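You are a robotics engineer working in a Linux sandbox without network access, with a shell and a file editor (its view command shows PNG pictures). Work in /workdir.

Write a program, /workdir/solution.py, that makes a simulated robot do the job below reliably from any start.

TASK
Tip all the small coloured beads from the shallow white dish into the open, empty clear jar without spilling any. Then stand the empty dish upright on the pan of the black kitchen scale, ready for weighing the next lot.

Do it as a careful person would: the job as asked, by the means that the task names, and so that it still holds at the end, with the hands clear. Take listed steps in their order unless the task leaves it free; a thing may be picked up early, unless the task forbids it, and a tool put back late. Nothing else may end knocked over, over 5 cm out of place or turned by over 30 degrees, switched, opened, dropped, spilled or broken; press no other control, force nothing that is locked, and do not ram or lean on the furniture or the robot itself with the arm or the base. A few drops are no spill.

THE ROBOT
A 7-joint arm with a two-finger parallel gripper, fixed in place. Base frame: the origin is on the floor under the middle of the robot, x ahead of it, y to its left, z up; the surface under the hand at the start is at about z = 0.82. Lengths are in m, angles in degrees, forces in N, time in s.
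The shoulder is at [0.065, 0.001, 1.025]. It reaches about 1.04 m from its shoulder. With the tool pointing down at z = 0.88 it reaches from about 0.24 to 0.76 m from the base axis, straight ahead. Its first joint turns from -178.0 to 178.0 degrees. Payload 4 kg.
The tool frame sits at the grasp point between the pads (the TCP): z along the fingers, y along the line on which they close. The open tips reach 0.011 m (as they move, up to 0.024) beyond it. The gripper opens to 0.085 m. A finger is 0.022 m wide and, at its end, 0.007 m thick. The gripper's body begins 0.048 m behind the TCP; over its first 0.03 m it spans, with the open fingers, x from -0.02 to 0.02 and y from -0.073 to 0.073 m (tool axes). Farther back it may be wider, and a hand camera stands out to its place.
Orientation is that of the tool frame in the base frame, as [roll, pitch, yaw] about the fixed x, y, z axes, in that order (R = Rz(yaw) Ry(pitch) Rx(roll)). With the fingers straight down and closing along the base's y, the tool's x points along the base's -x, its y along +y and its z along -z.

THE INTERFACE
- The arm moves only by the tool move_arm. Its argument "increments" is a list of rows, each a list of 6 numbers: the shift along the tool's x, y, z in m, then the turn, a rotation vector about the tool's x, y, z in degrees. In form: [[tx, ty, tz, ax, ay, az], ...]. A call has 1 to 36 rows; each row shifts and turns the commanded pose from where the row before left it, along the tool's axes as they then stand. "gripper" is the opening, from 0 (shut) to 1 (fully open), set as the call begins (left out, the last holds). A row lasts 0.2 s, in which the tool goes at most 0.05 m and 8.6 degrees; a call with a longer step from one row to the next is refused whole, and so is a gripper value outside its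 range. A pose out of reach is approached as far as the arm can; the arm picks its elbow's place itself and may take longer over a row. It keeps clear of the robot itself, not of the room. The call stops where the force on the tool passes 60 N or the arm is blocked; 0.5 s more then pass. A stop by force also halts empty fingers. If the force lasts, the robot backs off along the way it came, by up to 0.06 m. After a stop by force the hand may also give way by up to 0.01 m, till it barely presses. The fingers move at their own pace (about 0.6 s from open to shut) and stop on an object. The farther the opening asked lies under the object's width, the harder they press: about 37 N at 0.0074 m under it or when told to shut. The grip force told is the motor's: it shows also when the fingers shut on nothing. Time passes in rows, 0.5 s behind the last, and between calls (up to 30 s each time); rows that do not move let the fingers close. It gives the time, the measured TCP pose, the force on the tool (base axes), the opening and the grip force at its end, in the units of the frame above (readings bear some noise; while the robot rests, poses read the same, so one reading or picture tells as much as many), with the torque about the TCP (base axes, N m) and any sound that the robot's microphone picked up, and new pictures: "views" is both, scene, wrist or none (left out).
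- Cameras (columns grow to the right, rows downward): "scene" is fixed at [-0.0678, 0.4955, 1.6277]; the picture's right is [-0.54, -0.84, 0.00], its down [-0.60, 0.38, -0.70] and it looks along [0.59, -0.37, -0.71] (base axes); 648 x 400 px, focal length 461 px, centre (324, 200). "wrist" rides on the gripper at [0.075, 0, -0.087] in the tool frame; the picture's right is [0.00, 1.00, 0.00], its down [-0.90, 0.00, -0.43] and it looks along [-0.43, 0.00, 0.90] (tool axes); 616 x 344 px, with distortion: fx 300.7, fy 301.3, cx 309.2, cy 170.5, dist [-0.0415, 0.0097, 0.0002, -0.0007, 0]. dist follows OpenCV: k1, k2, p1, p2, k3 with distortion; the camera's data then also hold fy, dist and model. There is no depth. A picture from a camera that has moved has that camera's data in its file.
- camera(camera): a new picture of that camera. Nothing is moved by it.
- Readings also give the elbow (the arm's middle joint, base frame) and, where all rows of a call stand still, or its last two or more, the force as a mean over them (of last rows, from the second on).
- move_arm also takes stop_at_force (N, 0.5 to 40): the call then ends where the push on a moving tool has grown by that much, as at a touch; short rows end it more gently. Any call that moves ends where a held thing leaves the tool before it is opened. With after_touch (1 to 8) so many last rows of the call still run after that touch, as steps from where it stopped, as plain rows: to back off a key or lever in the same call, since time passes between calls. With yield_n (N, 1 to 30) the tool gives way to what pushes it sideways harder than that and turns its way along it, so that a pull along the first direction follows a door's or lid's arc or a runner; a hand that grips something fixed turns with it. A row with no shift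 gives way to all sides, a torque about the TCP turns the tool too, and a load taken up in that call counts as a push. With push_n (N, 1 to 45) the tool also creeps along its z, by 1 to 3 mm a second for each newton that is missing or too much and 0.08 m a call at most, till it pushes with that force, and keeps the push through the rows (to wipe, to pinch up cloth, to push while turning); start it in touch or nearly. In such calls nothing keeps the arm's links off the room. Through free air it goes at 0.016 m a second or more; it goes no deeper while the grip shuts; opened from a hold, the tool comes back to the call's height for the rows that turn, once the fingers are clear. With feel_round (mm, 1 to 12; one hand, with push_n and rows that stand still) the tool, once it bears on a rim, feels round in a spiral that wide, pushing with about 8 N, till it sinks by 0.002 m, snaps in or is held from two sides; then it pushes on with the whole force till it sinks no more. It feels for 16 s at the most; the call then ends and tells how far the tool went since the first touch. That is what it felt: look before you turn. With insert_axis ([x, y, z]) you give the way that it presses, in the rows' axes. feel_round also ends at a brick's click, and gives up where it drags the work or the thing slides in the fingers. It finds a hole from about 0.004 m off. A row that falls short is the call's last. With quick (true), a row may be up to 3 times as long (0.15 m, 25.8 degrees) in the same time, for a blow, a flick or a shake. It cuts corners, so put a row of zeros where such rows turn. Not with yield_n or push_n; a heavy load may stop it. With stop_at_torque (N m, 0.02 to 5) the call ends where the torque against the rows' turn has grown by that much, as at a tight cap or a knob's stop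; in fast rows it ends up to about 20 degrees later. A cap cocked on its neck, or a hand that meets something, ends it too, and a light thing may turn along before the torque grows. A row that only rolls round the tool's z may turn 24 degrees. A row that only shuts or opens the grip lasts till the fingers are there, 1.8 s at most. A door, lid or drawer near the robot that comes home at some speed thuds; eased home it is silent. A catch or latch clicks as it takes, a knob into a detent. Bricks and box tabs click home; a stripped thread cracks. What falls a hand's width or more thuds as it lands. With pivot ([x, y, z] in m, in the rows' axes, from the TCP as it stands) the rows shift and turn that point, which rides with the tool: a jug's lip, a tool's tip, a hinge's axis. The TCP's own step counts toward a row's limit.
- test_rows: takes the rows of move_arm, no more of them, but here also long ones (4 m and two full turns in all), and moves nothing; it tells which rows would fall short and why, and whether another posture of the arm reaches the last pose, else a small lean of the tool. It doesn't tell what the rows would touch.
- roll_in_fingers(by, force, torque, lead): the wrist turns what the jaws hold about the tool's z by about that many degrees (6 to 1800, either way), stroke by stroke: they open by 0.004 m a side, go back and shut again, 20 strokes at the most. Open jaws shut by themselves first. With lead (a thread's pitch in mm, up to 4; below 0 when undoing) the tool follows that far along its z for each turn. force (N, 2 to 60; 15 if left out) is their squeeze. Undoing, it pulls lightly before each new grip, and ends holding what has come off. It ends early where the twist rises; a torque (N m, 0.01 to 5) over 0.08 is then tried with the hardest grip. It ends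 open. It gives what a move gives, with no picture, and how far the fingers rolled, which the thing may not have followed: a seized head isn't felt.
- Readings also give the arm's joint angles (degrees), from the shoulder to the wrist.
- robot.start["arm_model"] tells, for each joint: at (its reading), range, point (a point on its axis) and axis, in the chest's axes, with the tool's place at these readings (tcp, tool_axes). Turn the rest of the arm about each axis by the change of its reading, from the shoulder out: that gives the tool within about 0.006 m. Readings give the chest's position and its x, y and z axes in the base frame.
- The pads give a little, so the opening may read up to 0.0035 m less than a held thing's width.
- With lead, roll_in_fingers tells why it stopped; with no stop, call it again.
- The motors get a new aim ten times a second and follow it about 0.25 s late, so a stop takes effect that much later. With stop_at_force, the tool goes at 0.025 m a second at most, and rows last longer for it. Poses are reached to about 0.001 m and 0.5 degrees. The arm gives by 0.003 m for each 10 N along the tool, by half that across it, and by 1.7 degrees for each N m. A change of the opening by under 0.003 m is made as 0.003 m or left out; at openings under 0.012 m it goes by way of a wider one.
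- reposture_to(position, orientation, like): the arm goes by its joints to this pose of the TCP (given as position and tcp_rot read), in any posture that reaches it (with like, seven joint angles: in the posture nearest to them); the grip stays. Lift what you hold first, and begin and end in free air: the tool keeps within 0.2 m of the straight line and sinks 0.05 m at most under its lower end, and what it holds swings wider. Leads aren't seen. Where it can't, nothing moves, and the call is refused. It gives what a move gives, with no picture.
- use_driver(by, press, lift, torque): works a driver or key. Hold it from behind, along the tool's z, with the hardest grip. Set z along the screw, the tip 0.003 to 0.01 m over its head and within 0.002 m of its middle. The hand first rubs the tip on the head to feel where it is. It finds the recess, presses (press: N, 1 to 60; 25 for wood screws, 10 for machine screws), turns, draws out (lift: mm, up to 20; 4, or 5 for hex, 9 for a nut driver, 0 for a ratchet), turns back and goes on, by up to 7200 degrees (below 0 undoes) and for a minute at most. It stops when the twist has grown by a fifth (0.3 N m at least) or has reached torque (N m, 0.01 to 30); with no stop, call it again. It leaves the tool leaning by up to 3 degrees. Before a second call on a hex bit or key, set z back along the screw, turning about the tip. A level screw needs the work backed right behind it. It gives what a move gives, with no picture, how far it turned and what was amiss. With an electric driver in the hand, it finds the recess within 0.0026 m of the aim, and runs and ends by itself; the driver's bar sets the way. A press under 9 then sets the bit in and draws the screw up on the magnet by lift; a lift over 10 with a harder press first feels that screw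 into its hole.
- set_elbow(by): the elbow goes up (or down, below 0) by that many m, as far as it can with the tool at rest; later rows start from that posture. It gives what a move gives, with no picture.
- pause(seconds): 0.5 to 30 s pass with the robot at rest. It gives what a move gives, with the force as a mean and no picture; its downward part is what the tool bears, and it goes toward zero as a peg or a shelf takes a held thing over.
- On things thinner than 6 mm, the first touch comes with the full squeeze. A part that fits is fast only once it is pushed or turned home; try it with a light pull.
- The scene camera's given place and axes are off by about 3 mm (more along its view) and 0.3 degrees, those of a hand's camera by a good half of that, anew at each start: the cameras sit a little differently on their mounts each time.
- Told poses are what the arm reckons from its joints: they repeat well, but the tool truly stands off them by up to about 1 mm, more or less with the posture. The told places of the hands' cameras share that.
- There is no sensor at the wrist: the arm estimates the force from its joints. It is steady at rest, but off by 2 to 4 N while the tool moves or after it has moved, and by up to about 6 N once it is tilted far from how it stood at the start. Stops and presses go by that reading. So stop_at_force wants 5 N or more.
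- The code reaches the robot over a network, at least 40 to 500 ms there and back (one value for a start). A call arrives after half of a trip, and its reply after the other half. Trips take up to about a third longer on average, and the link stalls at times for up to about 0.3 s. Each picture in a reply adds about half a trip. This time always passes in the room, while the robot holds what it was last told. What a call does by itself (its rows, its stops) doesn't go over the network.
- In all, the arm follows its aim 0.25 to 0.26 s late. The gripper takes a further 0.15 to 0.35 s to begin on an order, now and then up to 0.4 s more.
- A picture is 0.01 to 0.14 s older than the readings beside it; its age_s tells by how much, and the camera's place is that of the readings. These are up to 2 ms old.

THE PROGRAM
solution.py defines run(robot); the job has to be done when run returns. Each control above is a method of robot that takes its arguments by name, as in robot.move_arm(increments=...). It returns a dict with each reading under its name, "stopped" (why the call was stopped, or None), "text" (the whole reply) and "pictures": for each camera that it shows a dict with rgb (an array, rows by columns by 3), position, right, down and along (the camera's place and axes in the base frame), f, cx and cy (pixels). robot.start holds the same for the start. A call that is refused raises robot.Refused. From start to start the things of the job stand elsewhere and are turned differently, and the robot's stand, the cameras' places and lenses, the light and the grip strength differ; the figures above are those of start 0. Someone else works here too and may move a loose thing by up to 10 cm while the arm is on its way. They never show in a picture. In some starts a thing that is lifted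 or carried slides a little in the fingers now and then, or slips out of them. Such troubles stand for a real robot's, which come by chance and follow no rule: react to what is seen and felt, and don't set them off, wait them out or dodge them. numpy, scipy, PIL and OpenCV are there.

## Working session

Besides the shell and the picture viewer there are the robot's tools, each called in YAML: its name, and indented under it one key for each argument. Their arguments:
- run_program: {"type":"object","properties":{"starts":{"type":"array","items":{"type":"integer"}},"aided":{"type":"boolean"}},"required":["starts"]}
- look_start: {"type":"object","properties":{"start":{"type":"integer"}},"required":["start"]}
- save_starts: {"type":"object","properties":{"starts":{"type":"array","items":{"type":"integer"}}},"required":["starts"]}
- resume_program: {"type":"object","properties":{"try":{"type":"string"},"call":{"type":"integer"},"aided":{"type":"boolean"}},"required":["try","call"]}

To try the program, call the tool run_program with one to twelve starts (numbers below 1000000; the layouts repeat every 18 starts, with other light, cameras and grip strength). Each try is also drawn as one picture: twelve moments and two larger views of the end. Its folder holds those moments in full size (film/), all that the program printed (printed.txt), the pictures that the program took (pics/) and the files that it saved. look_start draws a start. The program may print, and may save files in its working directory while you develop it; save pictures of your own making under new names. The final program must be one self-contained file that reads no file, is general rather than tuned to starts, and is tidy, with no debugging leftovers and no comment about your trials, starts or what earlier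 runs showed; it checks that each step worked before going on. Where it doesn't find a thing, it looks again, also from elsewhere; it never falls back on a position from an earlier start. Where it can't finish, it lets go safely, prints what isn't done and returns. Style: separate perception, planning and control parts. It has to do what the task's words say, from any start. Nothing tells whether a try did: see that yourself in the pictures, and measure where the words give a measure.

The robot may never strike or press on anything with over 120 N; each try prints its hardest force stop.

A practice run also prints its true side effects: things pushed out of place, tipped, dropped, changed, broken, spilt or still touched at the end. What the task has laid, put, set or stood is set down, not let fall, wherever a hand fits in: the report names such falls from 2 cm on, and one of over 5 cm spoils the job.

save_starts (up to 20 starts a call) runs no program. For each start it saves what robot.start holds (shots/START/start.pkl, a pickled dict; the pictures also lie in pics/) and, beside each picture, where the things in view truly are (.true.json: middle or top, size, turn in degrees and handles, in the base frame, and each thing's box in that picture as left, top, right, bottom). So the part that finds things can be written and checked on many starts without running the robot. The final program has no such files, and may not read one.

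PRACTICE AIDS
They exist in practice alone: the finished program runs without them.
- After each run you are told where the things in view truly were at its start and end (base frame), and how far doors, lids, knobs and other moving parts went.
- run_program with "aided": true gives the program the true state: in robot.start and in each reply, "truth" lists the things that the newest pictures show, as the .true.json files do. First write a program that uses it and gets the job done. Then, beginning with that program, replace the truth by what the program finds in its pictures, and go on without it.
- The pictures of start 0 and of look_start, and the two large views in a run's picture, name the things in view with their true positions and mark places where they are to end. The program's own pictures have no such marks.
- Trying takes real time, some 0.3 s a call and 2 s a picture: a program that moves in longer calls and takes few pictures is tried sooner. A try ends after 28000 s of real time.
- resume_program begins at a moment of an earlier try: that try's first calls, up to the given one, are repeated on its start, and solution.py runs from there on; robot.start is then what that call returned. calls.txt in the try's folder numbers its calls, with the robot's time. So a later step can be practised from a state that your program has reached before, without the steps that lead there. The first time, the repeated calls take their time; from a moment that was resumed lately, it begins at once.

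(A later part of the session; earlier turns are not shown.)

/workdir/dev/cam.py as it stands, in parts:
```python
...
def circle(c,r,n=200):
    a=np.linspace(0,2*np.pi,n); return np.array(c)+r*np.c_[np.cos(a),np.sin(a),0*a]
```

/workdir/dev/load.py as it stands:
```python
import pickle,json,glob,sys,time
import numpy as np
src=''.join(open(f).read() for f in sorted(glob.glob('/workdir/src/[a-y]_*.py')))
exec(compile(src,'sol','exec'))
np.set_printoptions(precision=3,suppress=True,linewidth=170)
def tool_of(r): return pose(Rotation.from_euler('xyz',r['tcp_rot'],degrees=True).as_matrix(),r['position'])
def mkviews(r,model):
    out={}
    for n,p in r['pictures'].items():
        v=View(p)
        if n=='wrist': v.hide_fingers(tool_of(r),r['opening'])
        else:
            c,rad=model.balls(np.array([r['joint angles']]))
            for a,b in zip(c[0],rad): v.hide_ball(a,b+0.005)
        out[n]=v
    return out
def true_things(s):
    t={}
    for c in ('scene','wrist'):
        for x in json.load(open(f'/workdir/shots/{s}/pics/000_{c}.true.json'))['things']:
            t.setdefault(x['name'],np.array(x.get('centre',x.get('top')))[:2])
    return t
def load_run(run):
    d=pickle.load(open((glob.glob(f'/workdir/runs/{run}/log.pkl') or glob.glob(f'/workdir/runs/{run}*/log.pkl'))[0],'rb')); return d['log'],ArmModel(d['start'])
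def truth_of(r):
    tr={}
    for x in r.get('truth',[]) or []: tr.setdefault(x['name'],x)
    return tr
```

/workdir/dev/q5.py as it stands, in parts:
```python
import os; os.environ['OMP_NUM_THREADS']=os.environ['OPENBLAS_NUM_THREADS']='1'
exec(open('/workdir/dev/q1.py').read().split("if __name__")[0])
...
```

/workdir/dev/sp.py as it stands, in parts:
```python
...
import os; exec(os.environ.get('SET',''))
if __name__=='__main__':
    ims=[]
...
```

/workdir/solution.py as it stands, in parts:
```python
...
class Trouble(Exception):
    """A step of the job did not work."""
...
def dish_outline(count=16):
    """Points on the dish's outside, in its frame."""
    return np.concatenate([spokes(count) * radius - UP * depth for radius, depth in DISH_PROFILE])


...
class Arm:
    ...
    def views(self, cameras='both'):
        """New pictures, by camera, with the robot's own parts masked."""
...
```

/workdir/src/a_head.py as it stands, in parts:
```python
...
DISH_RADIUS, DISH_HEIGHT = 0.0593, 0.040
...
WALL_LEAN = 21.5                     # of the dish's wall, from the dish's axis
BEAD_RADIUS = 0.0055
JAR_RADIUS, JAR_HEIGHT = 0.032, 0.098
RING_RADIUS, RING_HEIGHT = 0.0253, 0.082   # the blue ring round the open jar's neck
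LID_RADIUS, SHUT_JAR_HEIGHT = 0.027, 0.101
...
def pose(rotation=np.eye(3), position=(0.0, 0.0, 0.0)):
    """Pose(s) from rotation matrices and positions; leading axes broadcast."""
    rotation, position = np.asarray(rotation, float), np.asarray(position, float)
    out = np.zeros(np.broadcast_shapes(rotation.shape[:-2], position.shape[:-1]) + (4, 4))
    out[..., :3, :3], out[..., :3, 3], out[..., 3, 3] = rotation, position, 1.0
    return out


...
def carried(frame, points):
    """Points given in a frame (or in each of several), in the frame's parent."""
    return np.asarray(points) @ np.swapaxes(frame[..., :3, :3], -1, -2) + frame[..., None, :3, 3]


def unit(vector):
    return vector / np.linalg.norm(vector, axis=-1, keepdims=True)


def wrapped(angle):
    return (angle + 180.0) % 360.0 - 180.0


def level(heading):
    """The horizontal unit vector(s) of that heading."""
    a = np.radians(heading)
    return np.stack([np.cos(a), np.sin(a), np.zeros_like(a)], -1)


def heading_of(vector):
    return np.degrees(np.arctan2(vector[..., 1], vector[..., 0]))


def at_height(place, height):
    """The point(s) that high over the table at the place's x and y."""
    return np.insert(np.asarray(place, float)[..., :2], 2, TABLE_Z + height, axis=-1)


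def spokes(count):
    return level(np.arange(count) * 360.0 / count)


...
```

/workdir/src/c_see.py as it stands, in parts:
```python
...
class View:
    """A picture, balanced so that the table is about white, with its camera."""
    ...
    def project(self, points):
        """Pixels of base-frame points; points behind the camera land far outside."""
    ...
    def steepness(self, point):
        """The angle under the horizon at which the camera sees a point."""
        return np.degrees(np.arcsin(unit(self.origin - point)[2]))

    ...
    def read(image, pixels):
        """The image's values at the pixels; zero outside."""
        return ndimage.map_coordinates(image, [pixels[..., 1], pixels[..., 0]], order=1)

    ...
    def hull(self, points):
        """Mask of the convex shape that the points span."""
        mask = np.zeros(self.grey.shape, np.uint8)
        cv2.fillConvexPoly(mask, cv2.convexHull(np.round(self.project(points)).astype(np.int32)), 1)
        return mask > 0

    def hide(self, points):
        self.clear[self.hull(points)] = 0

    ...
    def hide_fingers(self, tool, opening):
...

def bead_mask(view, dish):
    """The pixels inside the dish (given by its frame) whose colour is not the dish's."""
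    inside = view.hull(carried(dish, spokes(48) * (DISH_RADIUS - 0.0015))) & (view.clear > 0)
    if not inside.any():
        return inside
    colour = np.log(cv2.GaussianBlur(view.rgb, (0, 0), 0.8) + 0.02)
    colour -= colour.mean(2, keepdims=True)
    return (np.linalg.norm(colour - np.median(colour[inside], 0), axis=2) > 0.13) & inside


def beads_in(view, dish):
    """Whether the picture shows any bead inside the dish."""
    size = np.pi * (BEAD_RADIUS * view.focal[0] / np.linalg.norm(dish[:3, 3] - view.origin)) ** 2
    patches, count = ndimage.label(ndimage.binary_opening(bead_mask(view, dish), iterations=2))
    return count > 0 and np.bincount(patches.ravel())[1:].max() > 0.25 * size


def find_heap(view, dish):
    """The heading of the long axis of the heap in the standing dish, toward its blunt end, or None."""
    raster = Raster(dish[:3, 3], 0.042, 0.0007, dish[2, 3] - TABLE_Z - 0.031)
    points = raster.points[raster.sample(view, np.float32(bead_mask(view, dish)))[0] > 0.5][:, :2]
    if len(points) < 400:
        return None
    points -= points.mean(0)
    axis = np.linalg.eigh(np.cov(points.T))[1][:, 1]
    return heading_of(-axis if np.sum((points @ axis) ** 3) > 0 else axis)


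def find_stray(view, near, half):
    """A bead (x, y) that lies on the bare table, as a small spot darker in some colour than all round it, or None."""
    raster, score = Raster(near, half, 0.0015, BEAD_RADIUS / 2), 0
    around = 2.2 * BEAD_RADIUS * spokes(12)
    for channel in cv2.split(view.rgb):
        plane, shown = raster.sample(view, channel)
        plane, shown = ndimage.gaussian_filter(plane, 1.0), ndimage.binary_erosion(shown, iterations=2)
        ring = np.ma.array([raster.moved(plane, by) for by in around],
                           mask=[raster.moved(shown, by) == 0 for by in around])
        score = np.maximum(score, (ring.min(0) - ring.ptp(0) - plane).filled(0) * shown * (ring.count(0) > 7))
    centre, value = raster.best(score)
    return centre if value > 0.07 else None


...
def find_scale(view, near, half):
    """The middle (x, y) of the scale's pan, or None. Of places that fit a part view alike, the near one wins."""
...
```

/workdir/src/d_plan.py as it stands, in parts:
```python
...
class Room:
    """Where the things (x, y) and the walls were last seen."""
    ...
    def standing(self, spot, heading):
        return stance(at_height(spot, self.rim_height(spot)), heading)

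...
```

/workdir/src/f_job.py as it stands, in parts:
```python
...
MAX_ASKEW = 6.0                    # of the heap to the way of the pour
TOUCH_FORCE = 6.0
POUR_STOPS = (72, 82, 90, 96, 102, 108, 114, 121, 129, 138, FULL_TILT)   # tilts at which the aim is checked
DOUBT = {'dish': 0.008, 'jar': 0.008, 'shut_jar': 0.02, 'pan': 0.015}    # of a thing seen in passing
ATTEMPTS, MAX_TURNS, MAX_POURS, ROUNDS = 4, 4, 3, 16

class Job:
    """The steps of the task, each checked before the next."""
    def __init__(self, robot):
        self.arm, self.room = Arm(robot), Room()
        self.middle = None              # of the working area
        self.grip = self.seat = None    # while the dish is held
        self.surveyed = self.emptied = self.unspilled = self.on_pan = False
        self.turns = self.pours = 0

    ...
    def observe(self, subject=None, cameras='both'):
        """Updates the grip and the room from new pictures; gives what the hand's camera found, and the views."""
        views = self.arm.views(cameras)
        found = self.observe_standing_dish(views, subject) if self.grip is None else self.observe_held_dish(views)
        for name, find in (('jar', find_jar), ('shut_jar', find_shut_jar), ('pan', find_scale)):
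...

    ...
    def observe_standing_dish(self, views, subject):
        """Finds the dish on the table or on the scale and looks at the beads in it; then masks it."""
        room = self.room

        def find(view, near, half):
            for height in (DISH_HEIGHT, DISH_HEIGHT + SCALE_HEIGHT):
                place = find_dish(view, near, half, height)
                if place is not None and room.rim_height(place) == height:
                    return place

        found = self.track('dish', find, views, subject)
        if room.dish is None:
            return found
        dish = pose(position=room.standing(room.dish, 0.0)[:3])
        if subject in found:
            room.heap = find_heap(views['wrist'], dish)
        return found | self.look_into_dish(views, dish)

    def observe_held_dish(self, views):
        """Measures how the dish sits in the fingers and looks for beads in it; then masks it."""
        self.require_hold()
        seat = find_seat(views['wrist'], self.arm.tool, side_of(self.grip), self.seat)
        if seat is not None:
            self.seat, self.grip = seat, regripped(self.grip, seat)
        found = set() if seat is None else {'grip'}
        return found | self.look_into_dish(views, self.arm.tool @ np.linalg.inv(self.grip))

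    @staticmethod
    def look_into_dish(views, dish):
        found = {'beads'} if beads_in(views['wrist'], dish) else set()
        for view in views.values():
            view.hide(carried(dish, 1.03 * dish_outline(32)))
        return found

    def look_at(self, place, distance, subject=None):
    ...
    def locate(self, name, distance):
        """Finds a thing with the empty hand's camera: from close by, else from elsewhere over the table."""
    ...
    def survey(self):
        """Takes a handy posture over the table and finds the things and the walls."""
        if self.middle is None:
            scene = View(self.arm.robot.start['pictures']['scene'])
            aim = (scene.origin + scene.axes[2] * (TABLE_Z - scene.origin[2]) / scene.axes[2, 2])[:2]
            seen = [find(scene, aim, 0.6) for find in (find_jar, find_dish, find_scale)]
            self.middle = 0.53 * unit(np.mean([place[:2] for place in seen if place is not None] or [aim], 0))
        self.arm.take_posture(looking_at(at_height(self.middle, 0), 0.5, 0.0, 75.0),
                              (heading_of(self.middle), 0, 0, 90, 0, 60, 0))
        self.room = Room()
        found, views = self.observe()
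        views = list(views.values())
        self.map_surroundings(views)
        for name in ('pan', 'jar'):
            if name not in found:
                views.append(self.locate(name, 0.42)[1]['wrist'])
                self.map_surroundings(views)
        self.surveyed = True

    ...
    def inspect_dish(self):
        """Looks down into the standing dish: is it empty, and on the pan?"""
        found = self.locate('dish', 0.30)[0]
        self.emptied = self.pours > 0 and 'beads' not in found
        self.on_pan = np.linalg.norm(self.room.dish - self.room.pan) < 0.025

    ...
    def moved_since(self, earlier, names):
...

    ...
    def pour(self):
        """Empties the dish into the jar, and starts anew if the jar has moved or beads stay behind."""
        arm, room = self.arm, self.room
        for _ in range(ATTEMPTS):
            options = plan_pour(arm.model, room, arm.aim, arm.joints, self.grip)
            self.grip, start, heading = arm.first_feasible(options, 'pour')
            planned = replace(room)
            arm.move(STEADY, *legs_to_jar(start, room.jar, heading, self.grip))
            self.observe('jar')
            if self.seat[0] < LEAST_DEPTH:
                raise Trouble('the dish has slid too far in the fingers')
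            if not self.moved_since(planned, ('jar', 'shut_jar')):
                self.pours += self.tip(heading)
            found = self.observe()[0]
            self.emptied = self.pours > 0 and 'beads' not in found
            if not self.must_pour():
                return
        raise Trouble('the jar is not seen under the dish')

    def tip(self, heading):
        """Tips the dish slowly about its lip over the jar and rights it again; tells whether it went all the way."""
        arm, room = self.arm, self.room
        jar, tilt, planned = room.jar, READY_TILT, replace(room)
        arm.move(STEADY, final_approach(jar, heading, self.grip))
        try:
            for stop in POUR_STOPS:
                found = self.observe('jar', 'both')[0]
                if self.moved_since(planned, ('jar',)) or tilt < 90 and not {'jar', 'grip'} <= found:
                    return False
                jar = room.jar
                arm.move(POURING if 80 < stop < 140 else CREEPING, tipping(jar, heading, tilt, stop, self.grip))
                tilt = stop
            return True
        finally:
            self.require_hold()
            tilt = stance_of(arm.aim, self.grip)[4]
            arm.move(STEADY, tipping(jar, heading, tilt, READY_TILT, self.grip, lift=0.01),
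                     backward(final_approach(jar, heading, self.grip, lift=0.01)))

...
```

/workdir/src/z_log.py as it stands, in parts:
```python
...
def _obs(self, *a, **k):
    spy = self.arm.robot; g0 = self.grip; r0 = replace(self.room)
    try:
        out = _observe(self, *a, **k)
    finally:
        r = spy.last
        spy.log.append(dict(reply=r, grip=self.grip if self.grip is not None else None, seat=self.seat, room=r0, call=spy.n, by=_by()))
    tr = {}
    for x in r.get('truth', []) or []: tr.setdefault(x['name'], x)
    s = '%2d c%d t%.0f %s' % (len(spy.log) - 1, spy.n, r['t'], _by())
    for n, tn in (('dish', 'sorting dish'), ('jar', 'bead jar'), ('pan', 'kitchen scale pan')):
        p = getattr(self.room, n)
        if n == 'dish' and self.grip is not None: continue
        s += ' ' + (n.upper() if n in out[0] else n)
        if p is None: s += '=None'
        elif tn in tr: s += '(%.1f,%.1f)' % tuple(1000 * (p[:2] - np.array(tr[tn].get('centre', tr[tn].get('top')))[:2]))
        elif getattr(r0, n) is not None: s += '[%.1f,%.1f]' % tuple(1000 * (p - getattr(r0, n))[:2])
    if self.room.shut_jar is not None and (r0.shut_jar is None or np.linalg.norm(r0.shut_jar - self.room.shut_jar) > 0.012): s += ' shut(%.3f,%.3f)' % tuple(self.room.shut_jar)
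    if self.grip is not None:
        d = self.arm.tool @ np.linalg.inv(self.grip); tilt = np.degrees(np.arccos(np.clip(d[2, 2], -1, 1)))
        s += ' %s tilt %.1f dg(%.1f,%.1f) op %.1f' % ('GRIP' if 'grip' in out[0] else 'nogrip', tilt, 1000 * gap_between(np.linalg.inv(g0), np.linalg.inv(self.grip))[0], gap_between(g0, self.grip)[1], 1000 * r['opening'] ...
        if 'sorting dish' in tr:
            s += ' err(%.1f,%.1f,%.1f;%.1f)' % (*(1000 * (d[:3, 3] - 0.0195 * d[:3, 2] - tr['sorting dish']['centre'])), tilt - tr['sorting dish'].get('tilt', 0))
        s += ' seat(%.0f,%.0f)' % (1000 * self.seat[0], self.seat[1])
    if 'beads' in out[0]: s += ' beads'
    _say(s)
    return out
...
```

```bash
cd /workdir && python - <<'E'
def sub(path, old, new):
    s=open(path).read(); assert s.count(old)==1,(path,old,s.count(old)); open(path,'w').write(s.replace(old,new))
sub('src/a_head.py','''BEAD_RADIUS = 0.0055
''','''BEAD_RADIUS = 0.0055
BEAD_BED = ((0.0, 0.031), (0.020, 0.031), (0.028, 0.029), (0.040, 0.023), (0.048, 0.013), (0.053, 0.0))  # of their middles
''')
s=open('src/c_see.py').read()
a=s.index('def bead_mask('); b=s.index('def find_stray(')
s=s[:a]+'''def bead_mask(view, dish):
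    """The pixels of the beads inside the dish (given by its frame), by their colours and the creases round them."""
    inside, well_inside = (view.hull(carried(dish, spokes(48) * (DISH_RADIUS - margin))) & (view.clear > 0)
                           for margin in (0.0015, 0.004))
    if not inside.any():
        return inside
    size = 2 * BEAD_RADIUS * view.focal[0] / np.linalg.norm(dish[:3, 3] - view.origin)
    colour = np.log(cv2.GaussianBlur(view.rgb, (0, 0), 0.8) + 0.02)
    colour -= colour.mean(2, keepdims=True)
    coloured = (np.linalg.norm(colour - np.median(colour[inside], 0), axis=2) > 0.13) & inside
    patches = ndimage.label(ndimage.binary_opening(coloured, iterations=2))[0]
    coloured = (patches > 0) & (np.bincount(patches.ravel())[patches] > 0.2 * size ** 2)
    disc = cv2.getStructuringElement(cv2.MORPH_ELLIPSE, (int(1.2 * size) | 1,) * 2)
    creases = (view.grey < 0.72 * cv2.morphologyEx(view.grey, cv2.MORPH_CLOSE, disc)) & well_inside
    beads = ndimage.binary_propagation(coloured, mask=coloured | creases)
    return cv2.morphologyEx(np.uint8(beads), cv2.MORPH_CLOSE, disc) > 0


def find_beads(view, dish):
    """Evenly spaced points (in the dish's frame) that cover the beads in the dish; none if it looks empty."""
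    bed, ticks = np.array(BEAD_BED), np.arange(-0.07, 0.07, 0.0007)
    arcs = np.r_[0, np.cumsum(np.linalg.norm(np.diff(bed, axis=0), axis=1))]
    flat = np.stack(np.meshgrid(ticks, ticks), -1).reshape(-1, 2) + 1e-6
    flat = flat[np.linalg.norm(flat, axis=1) < arcs[-1]]
    radius, depth = (np.interp(np.linalg.norm(flat, axis=1), arcs, column) for column in bed.T)
    points = np.c_[unit(flat) * radius[:, None], -depth]
    return points[view.read(np.float32(bead_mask(view, dish)), view.project(carried(dish, points))) > 0.5]


def heap_heading(beads):
    """The heading of the long axis of the heap, toward its blunt end, or None for a few beads."""
    if len(beads) < 600:
        return None
    points = beads[:, :2] - beads[:, :2].mean(0)
    axis = np.linalg.eigh(np.cov(points.T))[1][:, 1]
    return heading_of(-axis if np.sum((points @ axis) ** 3) > 0 else axis)


def heap_span(beads):
    """The heap's width across the way of the pour, and how far its middle lies to the left of the lip."""
    right, left = np.percentile(beads[:, 1], [3, 97]) if len(beads) else (0.0, 0.0)
    return left - right, (left + right) / 2


'''+s[b:]
open('/tmp/c_new.py','w').write(s)
E
cat > dev/cmp.py <<'E'
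exec(open('/workdir/dev/load.py').read())
old=dict(find_heap=find_heap,beads_in=beads_in,bead_mask=bead_mask); G=dict(globals()); exec(open('/tmp/c_new.py').read(),G)
# heap heading on every inspection picture; beads seen in empty and full dishes
for p in sorted(glob.glob('/workdir/runs/01[5-9]*/log.pkl')):
    run=p.split('/')[-2]; L,M=load_run(run); out=[]; n=[]
    for k,e in enumerate(L[:-1]):
        r=e['reply']; v=View(r['pictures']['wrist']); v.hide_fingers(tool_of(r),r['opening']); room=Room(**L[k+1]['room']); T=truth_of(r)
        if e['grip'] is not None: d=tool_of(r)@np.linalg.inv(e['grip'])
        elif room.dish is not None: d=pose(position=room.standing(room.dish,0.)[:3])
        else: continue
        B=G['find_beads'](v,d); b=beads_in(v,d)
        if bool(len(B))!=b: n.append((k,e['by'],len(B),b))
        if e['grip'] is None and e['by']=='look_at' and 'sorting dish' in T and len(B)>600:
            y=T['sorting dish']['yaw']+277; out.append('%.0f/%.0f(%d,%.0f)'%(wrapped(find_heap(v,d)-y),wrapped(G['heap_heading'](B)-y),len(B),1000*B[:,:2].mean(0)@level(y+90)[:2]))
    print(run,*out[:4],n)
E
python dev/cmp.py
```

```text
015_start10 -1/-1(2272,-5) []
015_start2 0/-1(2168,-5) []
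015_start3 -1/3(2609,-5) []
015_start4 -0/0(2293,-5) []
015_start7 0/-0(2187,-5) []
015_start8 -0/1(2256,-4) []
016_start20 0/0(2164,-5) []
016_start26 -1/-0(2195,-5) []
016_start27 0/-0(2311,-5) []
016_start28 -0/-1(2251,-5) []
016_start34 0/0(2243,-5) []
016_start35 -0/0(2284,-5) []
017_start38 -0/-0(2154,-5) -0/-1(2122,-4) []
017_start44 0/-1(2077,-5) -1/-1(2279,-7) -1/0(2200,-6) [(3, 'grasp', 0, np.True_)]
017_start45 0/-1(2210,-5) -4/-4(2334,-4) []
017_start46 -0/-1(2209,-5) 2/3(2293,-3) []
017_start52 0/1(2375,-5) -1/0(2375,-5) []
017_start53 -0/-0(2229,-5) 5/6(2212,-2) 5/3(2232,-1) []
018_start10814 -1/3(2410,-4) []
018_start11715 -0/0(2427,-4) []
018_start1800 -0/2(2491,-5) []
018_start2701 -0/-1(2163,-5) []
018_start3603 -1/2(2653,-5) -0/2(2515,-5) []
018_start4504 -0/-1(2313,-5) []
018_start5405 -1/3(2561,-5) []
018_start6306 -1/-2(2224,-4) []
018_start7207 -0/1(2277,-5) []
018_start8111 -0/-1(2254,-5) []
018_start9012 -1/-0(2332,-5) []
018_start9913 -0/-1(2346,-4) []
019_start18000 0/3(2462,-5) []
019_start18001 -0/-1(2217,-4) -0/-1(2221,-4) []
019_start18006 -0/-2(2265,-4) []
019_start18007 0/1(2330,-5) []
019_start18011 -1/-1(2333,-5) []
019_start18013 0/-1(2253,-4) []
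019_start18014 -0/1(2450,-5) []
019_start18015 -0/0(2346,-4) 0/-3(2766,-3) []
```

```bash
cd /workdir && cp /tmp/c_new.py src/c_see.py && python - <<'E'
def sub(path, old, new):
    s=open(path).read(); assert s.count(old)==1,(path,old,s.count(old)); open(path,'w').write(s.replace(old,new))
f='src/f_job.py'
sub(f,'''        dish = pose(position=room.standing(room.dish, 0.0)[:3])
        if subject in found:
            room.heap = find_heap(views['wrist'], dish)
        return found | self.look_into_dish(views, dish)
''','''        self.look_into_dish(views, pose(position=room.standing(room.dish, 0.0)[:3]))
        if subject in found:
            room.heap = heap_heading(self.beads)
        return found
''')
sub(f,'''        found = set() if seat is None else {'grip'}
        return found | self.look_into_dish(views, self.arm.tool @ np.linalg.inv(self.grip))

    @staticmethod
    def look_into_dish(views, dish):
        found = {'beads'} if beads_in(views['wrist'], dish) else set()
        for view in views.values():
            view.hide(carried(dish, 1.03 * dish_outline(32)))
        return found
''','''        self.look_into_dish(views, self.arm.tool @ np.linalg.inv(self.grip))
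        return set() if seat is None else {'grip'}

    def look_into_dish(self, views, dish):
        self.beads = find_beads(views['wrist'], dish)
        for view in views.values():
            view.hide(carried(dish, 1.03 * dish_outline(32)))
''')
sub(f,'''        found = self.locate('dish', 0.30)[0]
        self.emptied = self.pours > 0 and 'beads' not in found
''','''        self.locate('dish', 0.30)
        self.emptied = self.pours > 0 and len(self.beads) == 0
''')
sub(f,'''            found = self.observe()[0]
            self.emptied = self.pours > 0 and 'beads' not in found
''','''            self.observe()
            self.emptied = self.pours > 0 and len(self.beads) == 0
''')
sub(f,'''        self.grip = self.seat = None    # while the dish is held
''','''        self.grip = self.seat = None    # while the dish is held
        self.beads = None               # as last seen in the dish
''')
sub(f,'self.turns = self.pours = 0','self.turns = self.regatherings = self.pours = 0')
sub(f,'''                found = self.observe('jar', 'both')[0]
                if self.moved_since(planned, ('jar',)) or tilt < 90 and not {'jar', 'grip'} <= found:
                    return False
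                jar = room.jar
''','''                found = self.observe('jar')[0]
                if self.moved_since(planned, ('jar',)) or tilt < 90 and not {'jar', 'grip'} <= found:
                    return False
                width, aside = heap_span(self.beads)
                if width > MAX_WIDTH and tilt < LEAVING_TILT and self.regatherings < MAX_REGATHERINGS:
                    self.regatherings, self.turns = self.regatherings + 1, 0
                    raise Trouble('the beads lie too wide for the mouth of the jar')
                jar = room.jar - CENTRING * np.clip(aside, -0.008, 0.008) * level(heading + 90)
''')
sub(f,'''TOUCH_FORCE = 6.0
''','''MAX_WIDTH = 0.042                  # of the heap on its way to the lip
CENTRING = 0.7                     # the part of the heap's seen offset that the aim makes up for
LEAVING_TILT = 100.0               # from here on, beads go over the lip
TOUCH_FORCE = 6.0
''')
sub(f,'ATTEMPTS, MAX_TURNS, MAX_POURS, ROUNDS = 4, 4, 3, 16','ATTEMPTS, MAX_TURNS, MAX_REGATHERINGS, MAX_POURS, ROUNDS = 4, 4, 3, 3, 30')
sub('src/z_log.py',"    if 'beads' in out[0]: s += ' beads'","    if self.beads is not None and len(self.beads): s += ' beads %d w%.0f%+.0f' % (len(self.beads), *(1000 * np.array(heap_span(self.beads))))")
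E
cat > dev/exp5.py <<'E'

# the first pour goes crosswise: no turn, heap taken as turned
_td = Job.take_dish
def _take(self):
    if self.regatherings == 0 and self.pours == 0:
        self.turns = 99; self.room.heap += 110
    _td(self)
Job.take_dish = _take
E
cat src/[a-z]_*.py dev/exp5.py > solution.py && python -c "import solution"
```

```text
(no output)
```

run_program:
  starts: [19801,19805,19806,19809,19811,19816]
  aided: true

```text
start 19801: the program ran to its end; ended at 273 s after 122 calls; force stops 0; side effects: none; picture: runs/020_start19801/film.png
truly, at the start (base frame, m): sorting dish middle [0.364, 0.475, 0.841], turned 39.0 degrees; bead jar middle [0.35, 0.267, 0.869], turned 179.0 degrees; kitchen scale pan top [0.642, 0.147, 0.838], turned -45.0 degrees; jar lid middle [0.459, 0.573, 0.914], turned -45.0 degrees; jar lid middle [0.622, 0.34, 0.827], turned -45.0 degrees; kitchen scale middle [0.629, 0.135, 0.829], turned -45.0 degrees
truly, at the end (base frame, m): sorting dish middle [0.657, 0.143, 0.859], turned 15.0 degrees; bead jar middle [0.35, 0.267, 0.869], turned 179.0 degrees; kitchen scale pan top [0.642, 0.147, 0.838], turned -45.0 degrees; jar lid middle [0.459, 0.573, 0.914], turned -45.0 degrees; jar lid middle [0.622, 0.34, 0.827], turned -45.0 degrees; kitchen scale middle [0.629, 0.135, 0.829], turned -45.0 degrees; bead jar middle [0.459, 0.573, 0.869], turned -45.0 degrees; top craft chest drawer middle [0.496, 0.143, 0.696], slid to 0.0 (shut 0.0, open 0.373); kitchen scale tare button middle [0.607, 0.035, 0.839], slid to -0.0 (shut 0.0, open 0.002)
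truly, parts that move: top craft chest drawer slides from 0 (shut) to 373 (open) mm: 0 at the start, 0 to 0 on the way, 0 at the end; kitchen scale tare button slides from 0 (shut) to 2 (open) mm: -0 at the start, -0 to -0 on the way, -0 at the end; spray bottle trigger turns from 0 (shut) to 20 (open) degrees: -0 at the start, -0 to -0 on the way, -0 at the end; second craft chest drawer slides from 0 (shut) to 373 (open) mm: 0 at the start, 0 to 0 on the way, 0 at the end
Trouble: the beads lie too wide for the mouth of the jar.
Done: emptying the dish into the jar.
Done: standing the dish on the pan.
Done: making sure that no bead lies beside the jar.

start 19805: the program ran to its end; ended at 231 s after 97 calls; force stops 0; side effects: none; picture: runs/020_start19805/film.png
truly, at the start (base frame, m): sorting dish middle [0.278, 0.359, 0.841], turned 112.0 degrees; bead jar middle [0.423, 0.224, 0.869], turned -130.0 degrees; kitchen scale pan top [0.643, 0.219, 0.838], turned -45.0 degrees
truly, at the end (base frame, m): sorting dish middle [0.652, 0.21, 0.859], turned 50.0 degrees; bead jar middle [0.423, 0.224, 0.869], turned -130.0 degrees; kitchen scale pan top [0.643, 0.219, 0.838], turned -45.0 degrees; kitchen scale tare button middle [0.609, 0.107, 0.839], slid to -0.0 (shut 0.0, open 0.002); kitchen scale middle [0.631, 0.207, 0.829], turned -45.0 degrees; top craft chest drawer middle [0.496, 0.214, 0.696], slid to 0.0 (shut 0.0, open 0.373); jar lid middle [0.622, 0.41, 0.827], turned -45.0 degrees; sponge middle [0.686, -0.049, 0.836]; spray bottle trigger middle [0.837, 0.139, 1.045], turned to -0.0 degrees (shut 0.0, open 20.0)
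truly, parts that move: kitchen scale tare button slides from 0 (shut) to 2 (open) mm: -0 at the start, -0 to -0 on the way, -0 at the end; top craft chest drawer slides from 0 (shut) to 373 (open) mm: 0 at the start, 0 to 0 on the way, 0 at the end; second craft chest drawer slides from 0 (shut) to 373 (open) mm: 0 at the start, 0 to 0 on the way, 0 at the end; spray bottle trigger turns from 0 (shut) to 20 (open) degrees: -0 at the start, -0 to -0 on the way, -0 at the end
Trouble: the beads lie too wide for the mouth of the jar.
Done: emptying the dish into the jar.
Done: standing the dish on the pan.
Done: making sure that no bead lies beside the jar.

start 19806: the program ran to its end; ended at 353 s after 136 calls; force stops 0; side effects: none; picture: runs/020_start19806/film.png
truly, at the start (base frame, m): sorting dish middle [0.346, 0.293, 0.841], turned 61.0 degrees; bead jar middle [0.523, 0.426, 0.869], turned 35.0 degrees; kitchen scale pan top [0.663, 0.168, 0.838], turned -45.0 degrees
truly, at the end (base frame, m): sorting dish middle [0.662, 0.167, 0.859], turned 43.0 degrees; bead jar middle [0.523, 0.426, 0.869], turned 35.0 degrees; kitchen scale pan top [0.663, 0.168, 0.838], turned -45.0 degrees; jar lid middle [0.481, 0.594, 0.914], turned -45.0 degrees; bead jar middle [0.481, 0.594, 0.869], turned -45.0 degrees; jar lid middle [0.658, 0.375, 0.827], turned -45.0 degrees; kitchen scale middle [0.651, 0.156, 0.829], turned -45.0 degrees; kitchen scale tare button middle [0.629, 0.056, 0.839], slid to -0.0 (shut 0.0, open 0.002)
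truly, parts that move: top craft chest drawer slides from 0 (shut) to 373 (open) mm: 0 at the start, 0 to 0 on the way, 0 at the end; kitchen scale tare button slides from 0 (shut) to 2 (open) mm: -0 at the start, -0 to -0 on the way, -0 at the end; spray bottle trigger turns from 0 (shut) to 20 (open) degrees: -0 at the start, -0 to -0 on the way, -0 at the end
Trouble: the beads lie too wide for the mouth of the jar.
Trouble: the beads lie too wide for the mouth of the jar.
Done: emptying the dish into the jar.
Done: standing the dish on the pan.
Done: making sure that no bead lies beside the jar.

start 19809: the program ran to its end; ended at 290 s after 96 calls; force stops 0; side effects: none; picture: runs/020_start19809/film.png
truly, at the start (base frame, m): sorting dish middle [0.365, 0.371, 0.841], turned -8.0 degrees; bead jar middle [0.598, 0.301, 0.869], turned -45.0 degrees; kitchen scale pan top [0.53, 0.175, 0.838], turned -45.0 degrees; jar lid middle [0.347, 0.6, 0.914], turned -45.0 degrees; kitchen scale middle [0.517, 0.162, 0.829], turned -45.0 degrees
truly, at the end (base frame, m): sorting dish middle [0.533, 0.17, 0.859], turned 55.0 degrees; bead jar middle [0.598, 0.301, 0.869], turned -45.0 degrees; kitchen scale pan top [0.53, 0.175, 0.838], turned -45.0 degrees; jar lid middle [0.622, 0.41, 0.827], turned -45.0 degrees; kitchen scale middle [0.517, 0.162, 0.829], turned -45.0 degrees; kitchen scale tare button middle [0.495, 0.062, 0.839], slid to -0.0 (shut 0.0, open 0.002); top craft chest drawer middle [0.496, 0.214, 0.696], slid to 0.0 (shut 0.0, open 0.373); spray bottle middle [0.863, 0.113, 0.955], turned -45.0 degrees; jar lid middle [0.347, 0.6, 0.914], turned -45.0 degrees; sponge middle [0.686, -0.049, 0.836]; bead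 jar middle [0.347, 0.6, 0.869], turned -45.0 degrees
truly, parts that move: kitchen scale tare button slides from 0 (shut) to 2 (open) mm: -0 at the start, -0 to -0 on the way, -0 at the end; top craft chest drawer slides from 0 (shut) to 373 (open) mm: 0 at the start, 0 to 0 on the way, 0 at the end
Trouble: the beads lie too wide for the mouth of the jar.
Done: emptying the dish into the jar.
Done: standing the dish on the pan.
Done: making sure that no bead lies beside the jar.

start 19811: the program ran to its end; ended at 255 s after 96 calls; force stops 0; side effects: none; picture: runs/020_start19811/film.png
truly, at the start (base frame, m): sorting dish middle [0.467, 0.015, 0.841], turned -9.0 degrees; bead jar middle [0.621, -0.061, 0.869], turned -179.0 degrees; kitchen scale pan top [0.448, -0.365, 0.838], turned -90.0 degrees; kitchen scale tare button middle [0.344, -0.42, 0.839], slid to -0.0 (shut 0.0, open 0.002); kitchen scale middle [0.43, -0.365, 0.829], turned -90.0 degrees
truly, at the end (base frame, m): sorting dish middle [0.449, -0.363, 0.859], turned -57.0 degrees; bead jar middle [0.621, -0.061, 0.869], turned -179.0 degrees; kitchen scale pan top [0.448, -0.365, 0.838], turned -90.0 degrees; jar lid middle [0.62, 0.065, 0.914], turned -90.0 degrees; bead jar middle [0.62, 0.065, 0.869], turned -90.0 degrees; jar lid middle [0.68, -0.15, 0.827], turned -90.0 degrees; kitchen scale middle [0.43, -0.365, 0.829], turned -90.0 degrees; spray bottle trigger middle [0.64, -0.493, 1.045], turned to -0.0 degrees (shut 0.0, open 20.0)
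truly, parts that move: kitchen scale tare button slides from 0 (shut) to 2 (open) mm: -0 at the start, -0 to -0 on the way, -0 at the end; spray bottle trigger turns from 0 (shut) to 20 (open) degrees: -0 at the start, -0 to -0 on the way, -0 at the end
Trouble: the beads lie too wide for the mouth of the jar.
Done: emptying the dish into the jar.
Done: standing the dish on the pan.
Done: making sure that no bead lies beside the jar.

start 19816: the program ran to its end; ended at 265 s after 115 calls; force stops 0; side effects: none; picture: runs/020_start19816/film.png
truly, at the start (base frame, m): sorting dish middle [0.405, 0.496, 0.841], turned -4.0 degrees; bead jar middle [0.41, 0.231, 0.869], turned -118.0 degrees; kitchen scale pan top [0.677, 0.183, 0.838], turned -45.0 degrees; kitchen scale tare button middle [0.643, 0.07, 0.839], slid to -0.0 (shut 0.0, open 0.002); kitchen scale middle [0.665, 0.17, 0.829], turned -45.0 degrees
truly, at the end (base frame, m): sorting dish middle [0.676, 0.181, 0.859], turned -1.0 degrees; bead jar middle [0.41, 0.231, 0.869], turned -118.0 degrees; kitchen scale pan top [0.677, 0.183, 0.838], turned -45.0 degrees; kitchen scale middle [0.665, 0.17, 0.829], turned -45.0 degrees; kitchen scale tare button middle [0.643, 0.07, 0.839], slid to -0.0 (shut 0.0, open 0.002); top craft chest drawer middle [0.531, 0.178, 0.696], slid to 0.0 (shut 0.0, open 0.373); jar lid middle [0.657, 0.375, 0.827], turned -45.0 degrees; jar lid middle [0.495, 0.608, 0.914], turned -45.0 degrees; bead jar middle [0.495, 0.608, 0.869], turned -45.0 degrees
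truly, parts that move: kitchen scale tare button slides from 0 (shut) to 2 (open) mm: -0 at the start, -0 to -0 on the way, -0 at the end; top craft chest drawer slides from 0 (shut) to 373 (open) mm: 0 at the start, 0 to 0 on the way, 0 at the end; spray bottle trigger turns from 0 (shut) to 20 (open) degrees: -0 at the start, -0 to -0 on the way, -0 at the end
Trouble: the beads lie too wide for the mouth of the jar.
Done: emptying the dish into the jar.
Done: standing the dish on the pan.
Done: making sure that no bead lies beside the jar.
```

```bash
cd /workdir && python dev/heap.py 020 | cut -c1-250; for d in runs/020_*; do echo $d; grep -E " tip |RECOVER" $d/trace.txt | sed -E 's/.*tilt ([0-9]+)\..*beads [0-9]+ (w.*)/\1:\2/; s/.*tilt.*//; s/.*RECOVER.*/|/' | tr '\n' ' '; echo; done; grep -A7 "plan set" runs/020_start19801/trace.txt | tail -8 | cut -c1-170;  grep -A7 "plan set" runs/020_start19805/trace.txt | tail -8 | cut -c1-170
```

```text
020_start19801 plan pour side 1 b 121 mis -0 h -65  RECOVER Trouble('the beads lie too wide for the mouth of the jar') plan pour side 1 b 141 mis 4 h -75  seat [17. 35.]
020_start19805 plan pour side -1 b -101 mis 0 h -439  RECOVER Trouble('the beads lie too wide for the mouth of the jar') plan pour side 1 b 107 mis -0 h -92  seat [18. 40.]
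020_start19806 plan pour side -1 b -123 mis 1 h -73  RECOVER Trouble('the beads lie too wide for the mouth of the jar') plan pour side 1 b 101 mis -1 h -117  RECOVER Trouble('the beads lie too wide for the mouth of the jar') plan pour side 1 b 141 mi
020_start19809 plan pour side 1 b 137 mis -1 h -91  RECOVER Trouble('the beads lie too wide for the mouth of the jar') plan pour side 1 b 135 mis -1 h -88  seat [ 7. 15.]
020_start19811 plan pour side -1 b -101 mis 1 h -121  RECOVER Trouble('the beads lie too wide for the mouth of the jar') plan pour side 1 b 141 mis -1 h -117  seat [19. 41.]
020_start19816 plan pour side -1 b -101 mis 3 h -74  RECOVER Trouble('the beads lie too wide for the mouth of the jar') plan pour side 1 b 141 mis 4 h -75  seat [21. 39.]
runs/020_start19801
62:w52+5 | 63:w36+11 71:w36+11 82:w38+7 89:w38+8 95:w38+8 101:w37+8 108:w35+5 113:w34+5 120:w34+5   
runs/020_start19805
61:w49-1 | 62:w40+19 73:w40+10 82:w40+11 90:w40+11 95:w36+6 102:w36+5 107:w36+5     
runs/020_start19806
62:w49-2 | 61:w41+20 71:w42+20 82:w42+14 | 62:w34+23 72:w36+16 81:w36+16 90:w37+15 95:w38+8 102:w38+8 108:w38+8 113:w37+8    
runs/020_start19809
60:w49+6 | 60:w36+10 71:w36+11 77:w39+11 89:w37+12 95:w36+7 100:w36+8 107:w36+8 114:w35+9    
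runs/020_start19811
63:w49-4 | 62:w32+19 72:w33+12 81:w33+12 90:w33+13 96:w33+8 101:w34+8 107:w34+8 113:w34+8    
runs/020_start19816
64:w50-3 | 62:w33+15 71:w36+9 82:w35+9 90:w36+9 96:w36+6 101:w36+6 107:w36+6 114:w37+5    
34 c103 t242 set_down jar(-0.2,0.2) PAN[0.0,0.0] GRIP tilt 0.9 dg(2.8,0.6) op 5.2 err(-2.1,-0.8,-2.7;-0.1) seat(18,38)
35 c105 t246 set_down jar(-0.2,0.2) PAN[18.0,-2.0] GRIP tilt 0.5 dg(0.5,0.5) op 5.2 err(-1.5,-0.6,-3.0;-0.5) seat(18,37)
  plan set the dish down  h -58  merit 2.95 n 17 [ 42  38   8  69  40  65 -56] from [ 44  41  10  68  38  70 -64]
36 c109 t251 set_down jar(-0.2,0.2) pan[0.0,0.0] GRIP tilt 0.3 dg(0.2,0.2) op 5.2 err(-1.5,-0.8,-3.7;-0.7) seat(18,37)
37 c111 t254 set_down jar(-0.2,0.2) pan[0.0,0.0] GRIP tilt 2.6 dg(2.0,2.5) op 4.4 err(-2.4,0.2,-1.6;-0.4) seat(17,35)
  call 113 t 259.7 go stopped in row 10: the force on the tool changed by as much as was asked; the commanded pose now lies on the row's line, as far along as the tool go
38 c119 t269 look_at DISH(-2.6,1.0) jar(-0.2,0.2) PAN(12.2,-1.8)
39 c122 t273 look_at dish(-2.6,1.0) JAR(-2.0,-0.3) PAN(-30.8,-31.8)
12 c44 t110 grasp DISH(-0.5,-2.5) JAR(-1.7,-1.5) pan(-2.6,-2.2) beads 4475 w31+34
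--
  plan set the dish down  h -22  merit 2.82 n 15 [ 48  40   8  67  42  66 -61] from [ 29  28   5  74  -6  84 -94]
29 c84 t210 set_down jar(-0.5,-0.4) pan(6.4,-10.2) GRIP tilt 0.3 dg(3.1,0.2) op 6.6 err(-2.5,-1.2,-2.6;0.3) seat(17,40)
30 c86 t213 set_down jar(-0.5,-0.4) pan[0.0,0.0] GRIP tilt 0.1 dg(0.5,0.2) op 6.6 err(-1.6,-0.8,-2.1;-0.9) seat(18,40)
  call 88 t 218.4 go stopped in row 11: the force on the tool changed by as much as was asked; the commanded pose now lies on the row's line, as far along as the tool got
31 c94 t228 look_at DISH(-2.3,-1.0) jar(-0.5,-0.4) PAN(6.4,-10.2)
32 c97 t231 look_at dish(-2.3,-1.0) JAR(-2.1,-1.0) PAN(6.4,-10.2)
```

View /workdir/m.png

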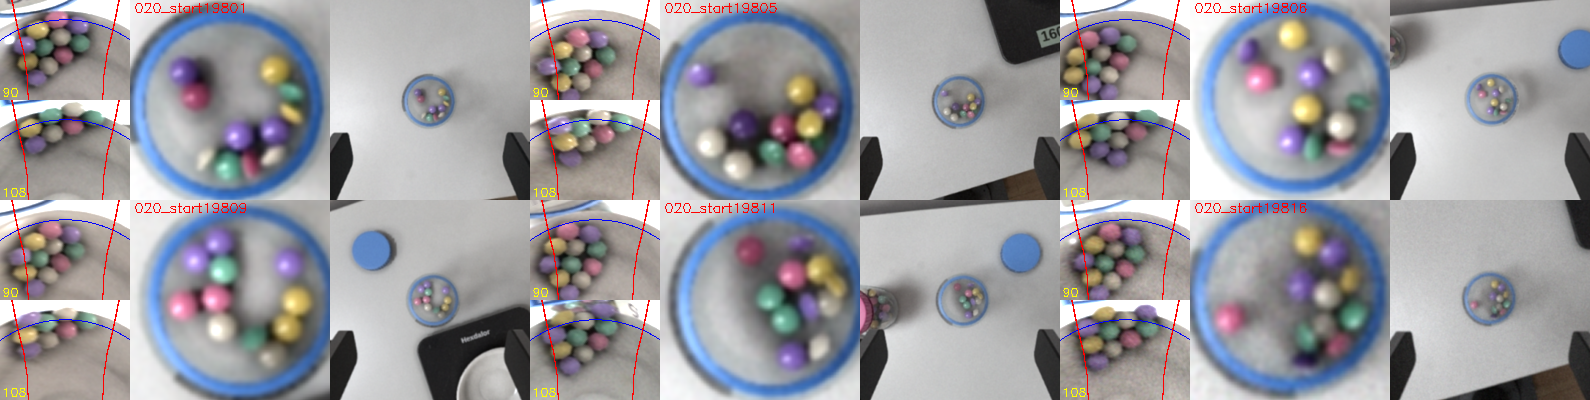

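```bash
cd /workdir && cat > dev/pans.py <<'E'
exec(open('/workdir/dev/load.py').read())
import os
# every wrist view with the true pan, masked as in the job
cache='/workdir/dev/pans.pkl'; S=pickle.load(open(cache,'rb')) if os.path.exists(cache) else {}
for p in sorted(glob.glob('/workdir/runs/*/log.pkl')):
    run=p.split('/')[-2]
    if run in S or run<'017': continue
    d=pickle.load(open(p,'rb')); L=d['log']; out=[]
    T=[truth_of(e['reply']).get('kitchen scale pan') for e in L]; T=[t for t in T if t]
    if not T: continue
    pan=np.array(T[0]['top'][:2])
    for k,e in enumerate(L):
        r=dict(e['reply']); r['pictures']={'wrist':r['pictures']['wrist']}; v=View(r['pictures']['wrist'])
        if v.steepness(at_height(pan,0.06))<=30: continue
        room=Room(**L[min(k+1,len(L)-1)]['room'])
        if e['grip'] is not None: dish=tool_of(r)@np.linalg.inv(e['grip'])
        elif room.dish is not None: dish=pose(position=room.standing(room.dish,0.)[:3])
        else: dish=None
        out.append((k,e['by'],r,dish,pan))
    S[run]=out
pickle.dump(S,open(cache,'wb'))
E
python dev/pans.py; cat > dev/pn.py <<'E'
import os; os.environ['OMP_NUM_THREADS']='1'
exec(open('/workdir/dev/load.py').read())
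S=pickle.load(open('/workdir/dev/pans.pkl','rb')); C=[(run,*x) for run,X in S.items() for x in X]
def view_of(c):
    run,k,by,r,dish,pan=c; v=View(r['pictures']['wrist']); v.hide_fingers(tool_of(r),r['opening'])
    if dish is not None: v.hide(carried(dish,1.03*dish_outline(32)))
    return v
def one(i):
    c=C[i]; v=view_of(c); rng=np.random.default_rng(i); near=c[5]+rng.normal(0,0.003,2)+SHIFT*level(rng.uniform(0,360))[:2]
    p=find_scale(v,near,0.14); return None if p is None else p-c[5]
SHIFT=float(sys.argv[1])
if __name__=='__main__':
    import multiprocessing as mp
    with mp.get_context('fork').Pool(2) as Q: R=Q.map(one,range(len(C)))
    for by in sorted({c[2] for c in C}):
        E=[np.nan if e is None else np.linalg.norm(e)*1000 for c,e in zip(C,R) if c[2]==by]; E=np.array(E)
        print(by,len(E),'found',np.isfinite(E).sum(),'err>8:',(E>8).sum(),'>15:',(E>15).sum(),'>25:',(E>25).sum())
    bad=sorted([(np.linalg.norm(e),i) for i,e in enumerate(R) if e is not None],reverse=True)[:12]; ims=[]
    for e,i in bad:
        c=C[i]; v=view_of(c); im=np.clip(v.rgb[...,::-1]*200,0,255).astype(np.uint8); im[v.clear==0]=(90,40,40); im=im.copy()
        for p,col in ((c[5],(0,255,0)),(c[5]+R[i],(0,0,255))): cv2.circle(im,tuple(int(x) for x in v.project(at_height(p,0.018))),5,col,-1)
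        cv2.putText(im,'%s %d %s %.0f'%(c[0],c[1],c[2],e*1000),(4,22),0,0.8,(0,0,255),2); ims.append(cv2.resize(im,None,fx=0.6,fy=0.6,interpolation=cv2.INTER_AREA))
    cv2.imwrite('/workdir/m.png',np.vstack([np.hstack(ims[k:k+4]) for k in (0,4,8)]))
E
time python dev/pn.py 0
```

```text
grasp 28 found 5 err>8: 1 >15: 0 >25: 0
lift 16 found 4 err>8: 0 >15: 0 >25: 0
look_at 128 found 76 err>8: 7 >15: 1 >25: 1
pour 73 found 25 err>8: 1 >15: 0 >25: 0
set_down 75 found 41 err>8: 2 >15: 0 >25: 0
survey 57 found 57 err>8: 0 >15: 0 >25: 0
tip 202 found 10 err>8: 1 >15: 0 >25: 0
real	1m13.854s
user	2m20.945s
sys	0m2.305s
```

View /workdir/m.png

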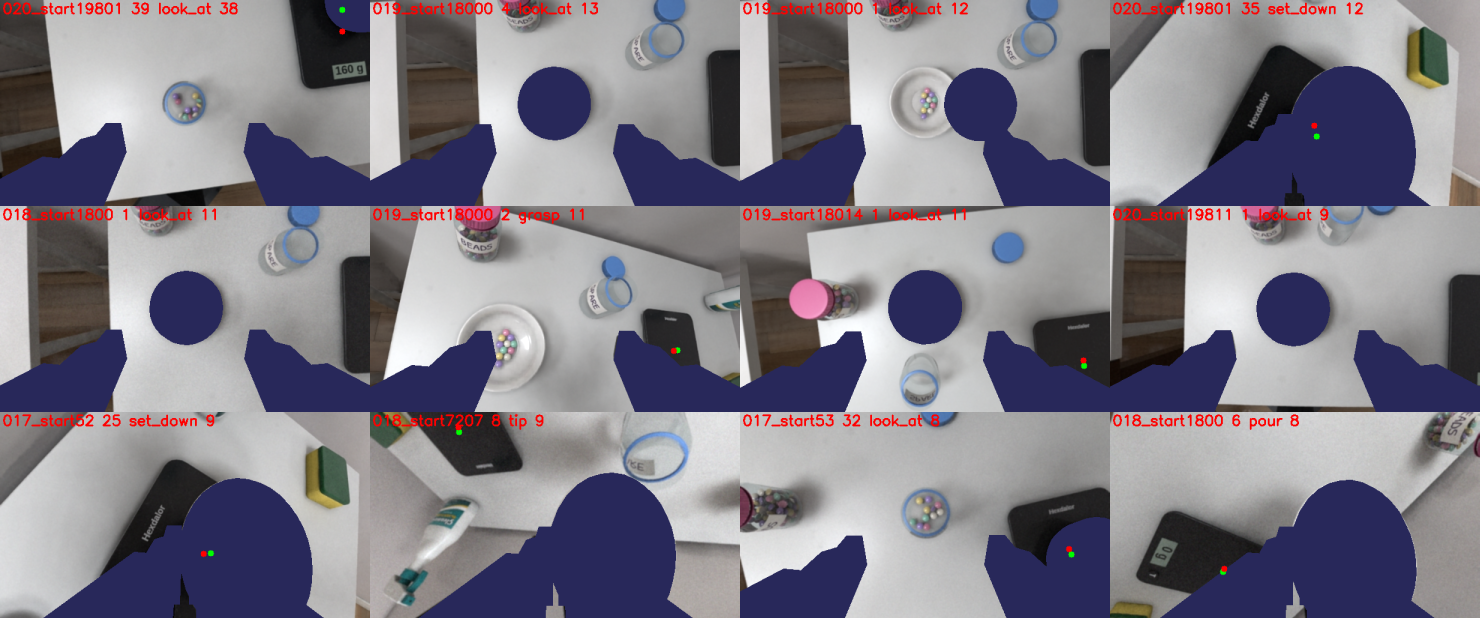

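```bash
cd /workdir && python dev/pn.py 0.07
```

```text
grasp 28 found 5 err>8: 1 >15: 0 >25: 0
lift 16 found 4 err>8: 0 >15: 0 >25: 0
look_at 128 found 72 err>8: 18 >15: 14 >25: 13
pour 73 found 25 err>8: 5 >15: 5 >25: 5
set_down 75 found 31 err>8: 7 >15: 4 >25: 4
survey 57 found 57 err>8: 0 >15: 0 >25: 0
tip 202 found 10 err>8: 2 >15: 1 >25: 1
```

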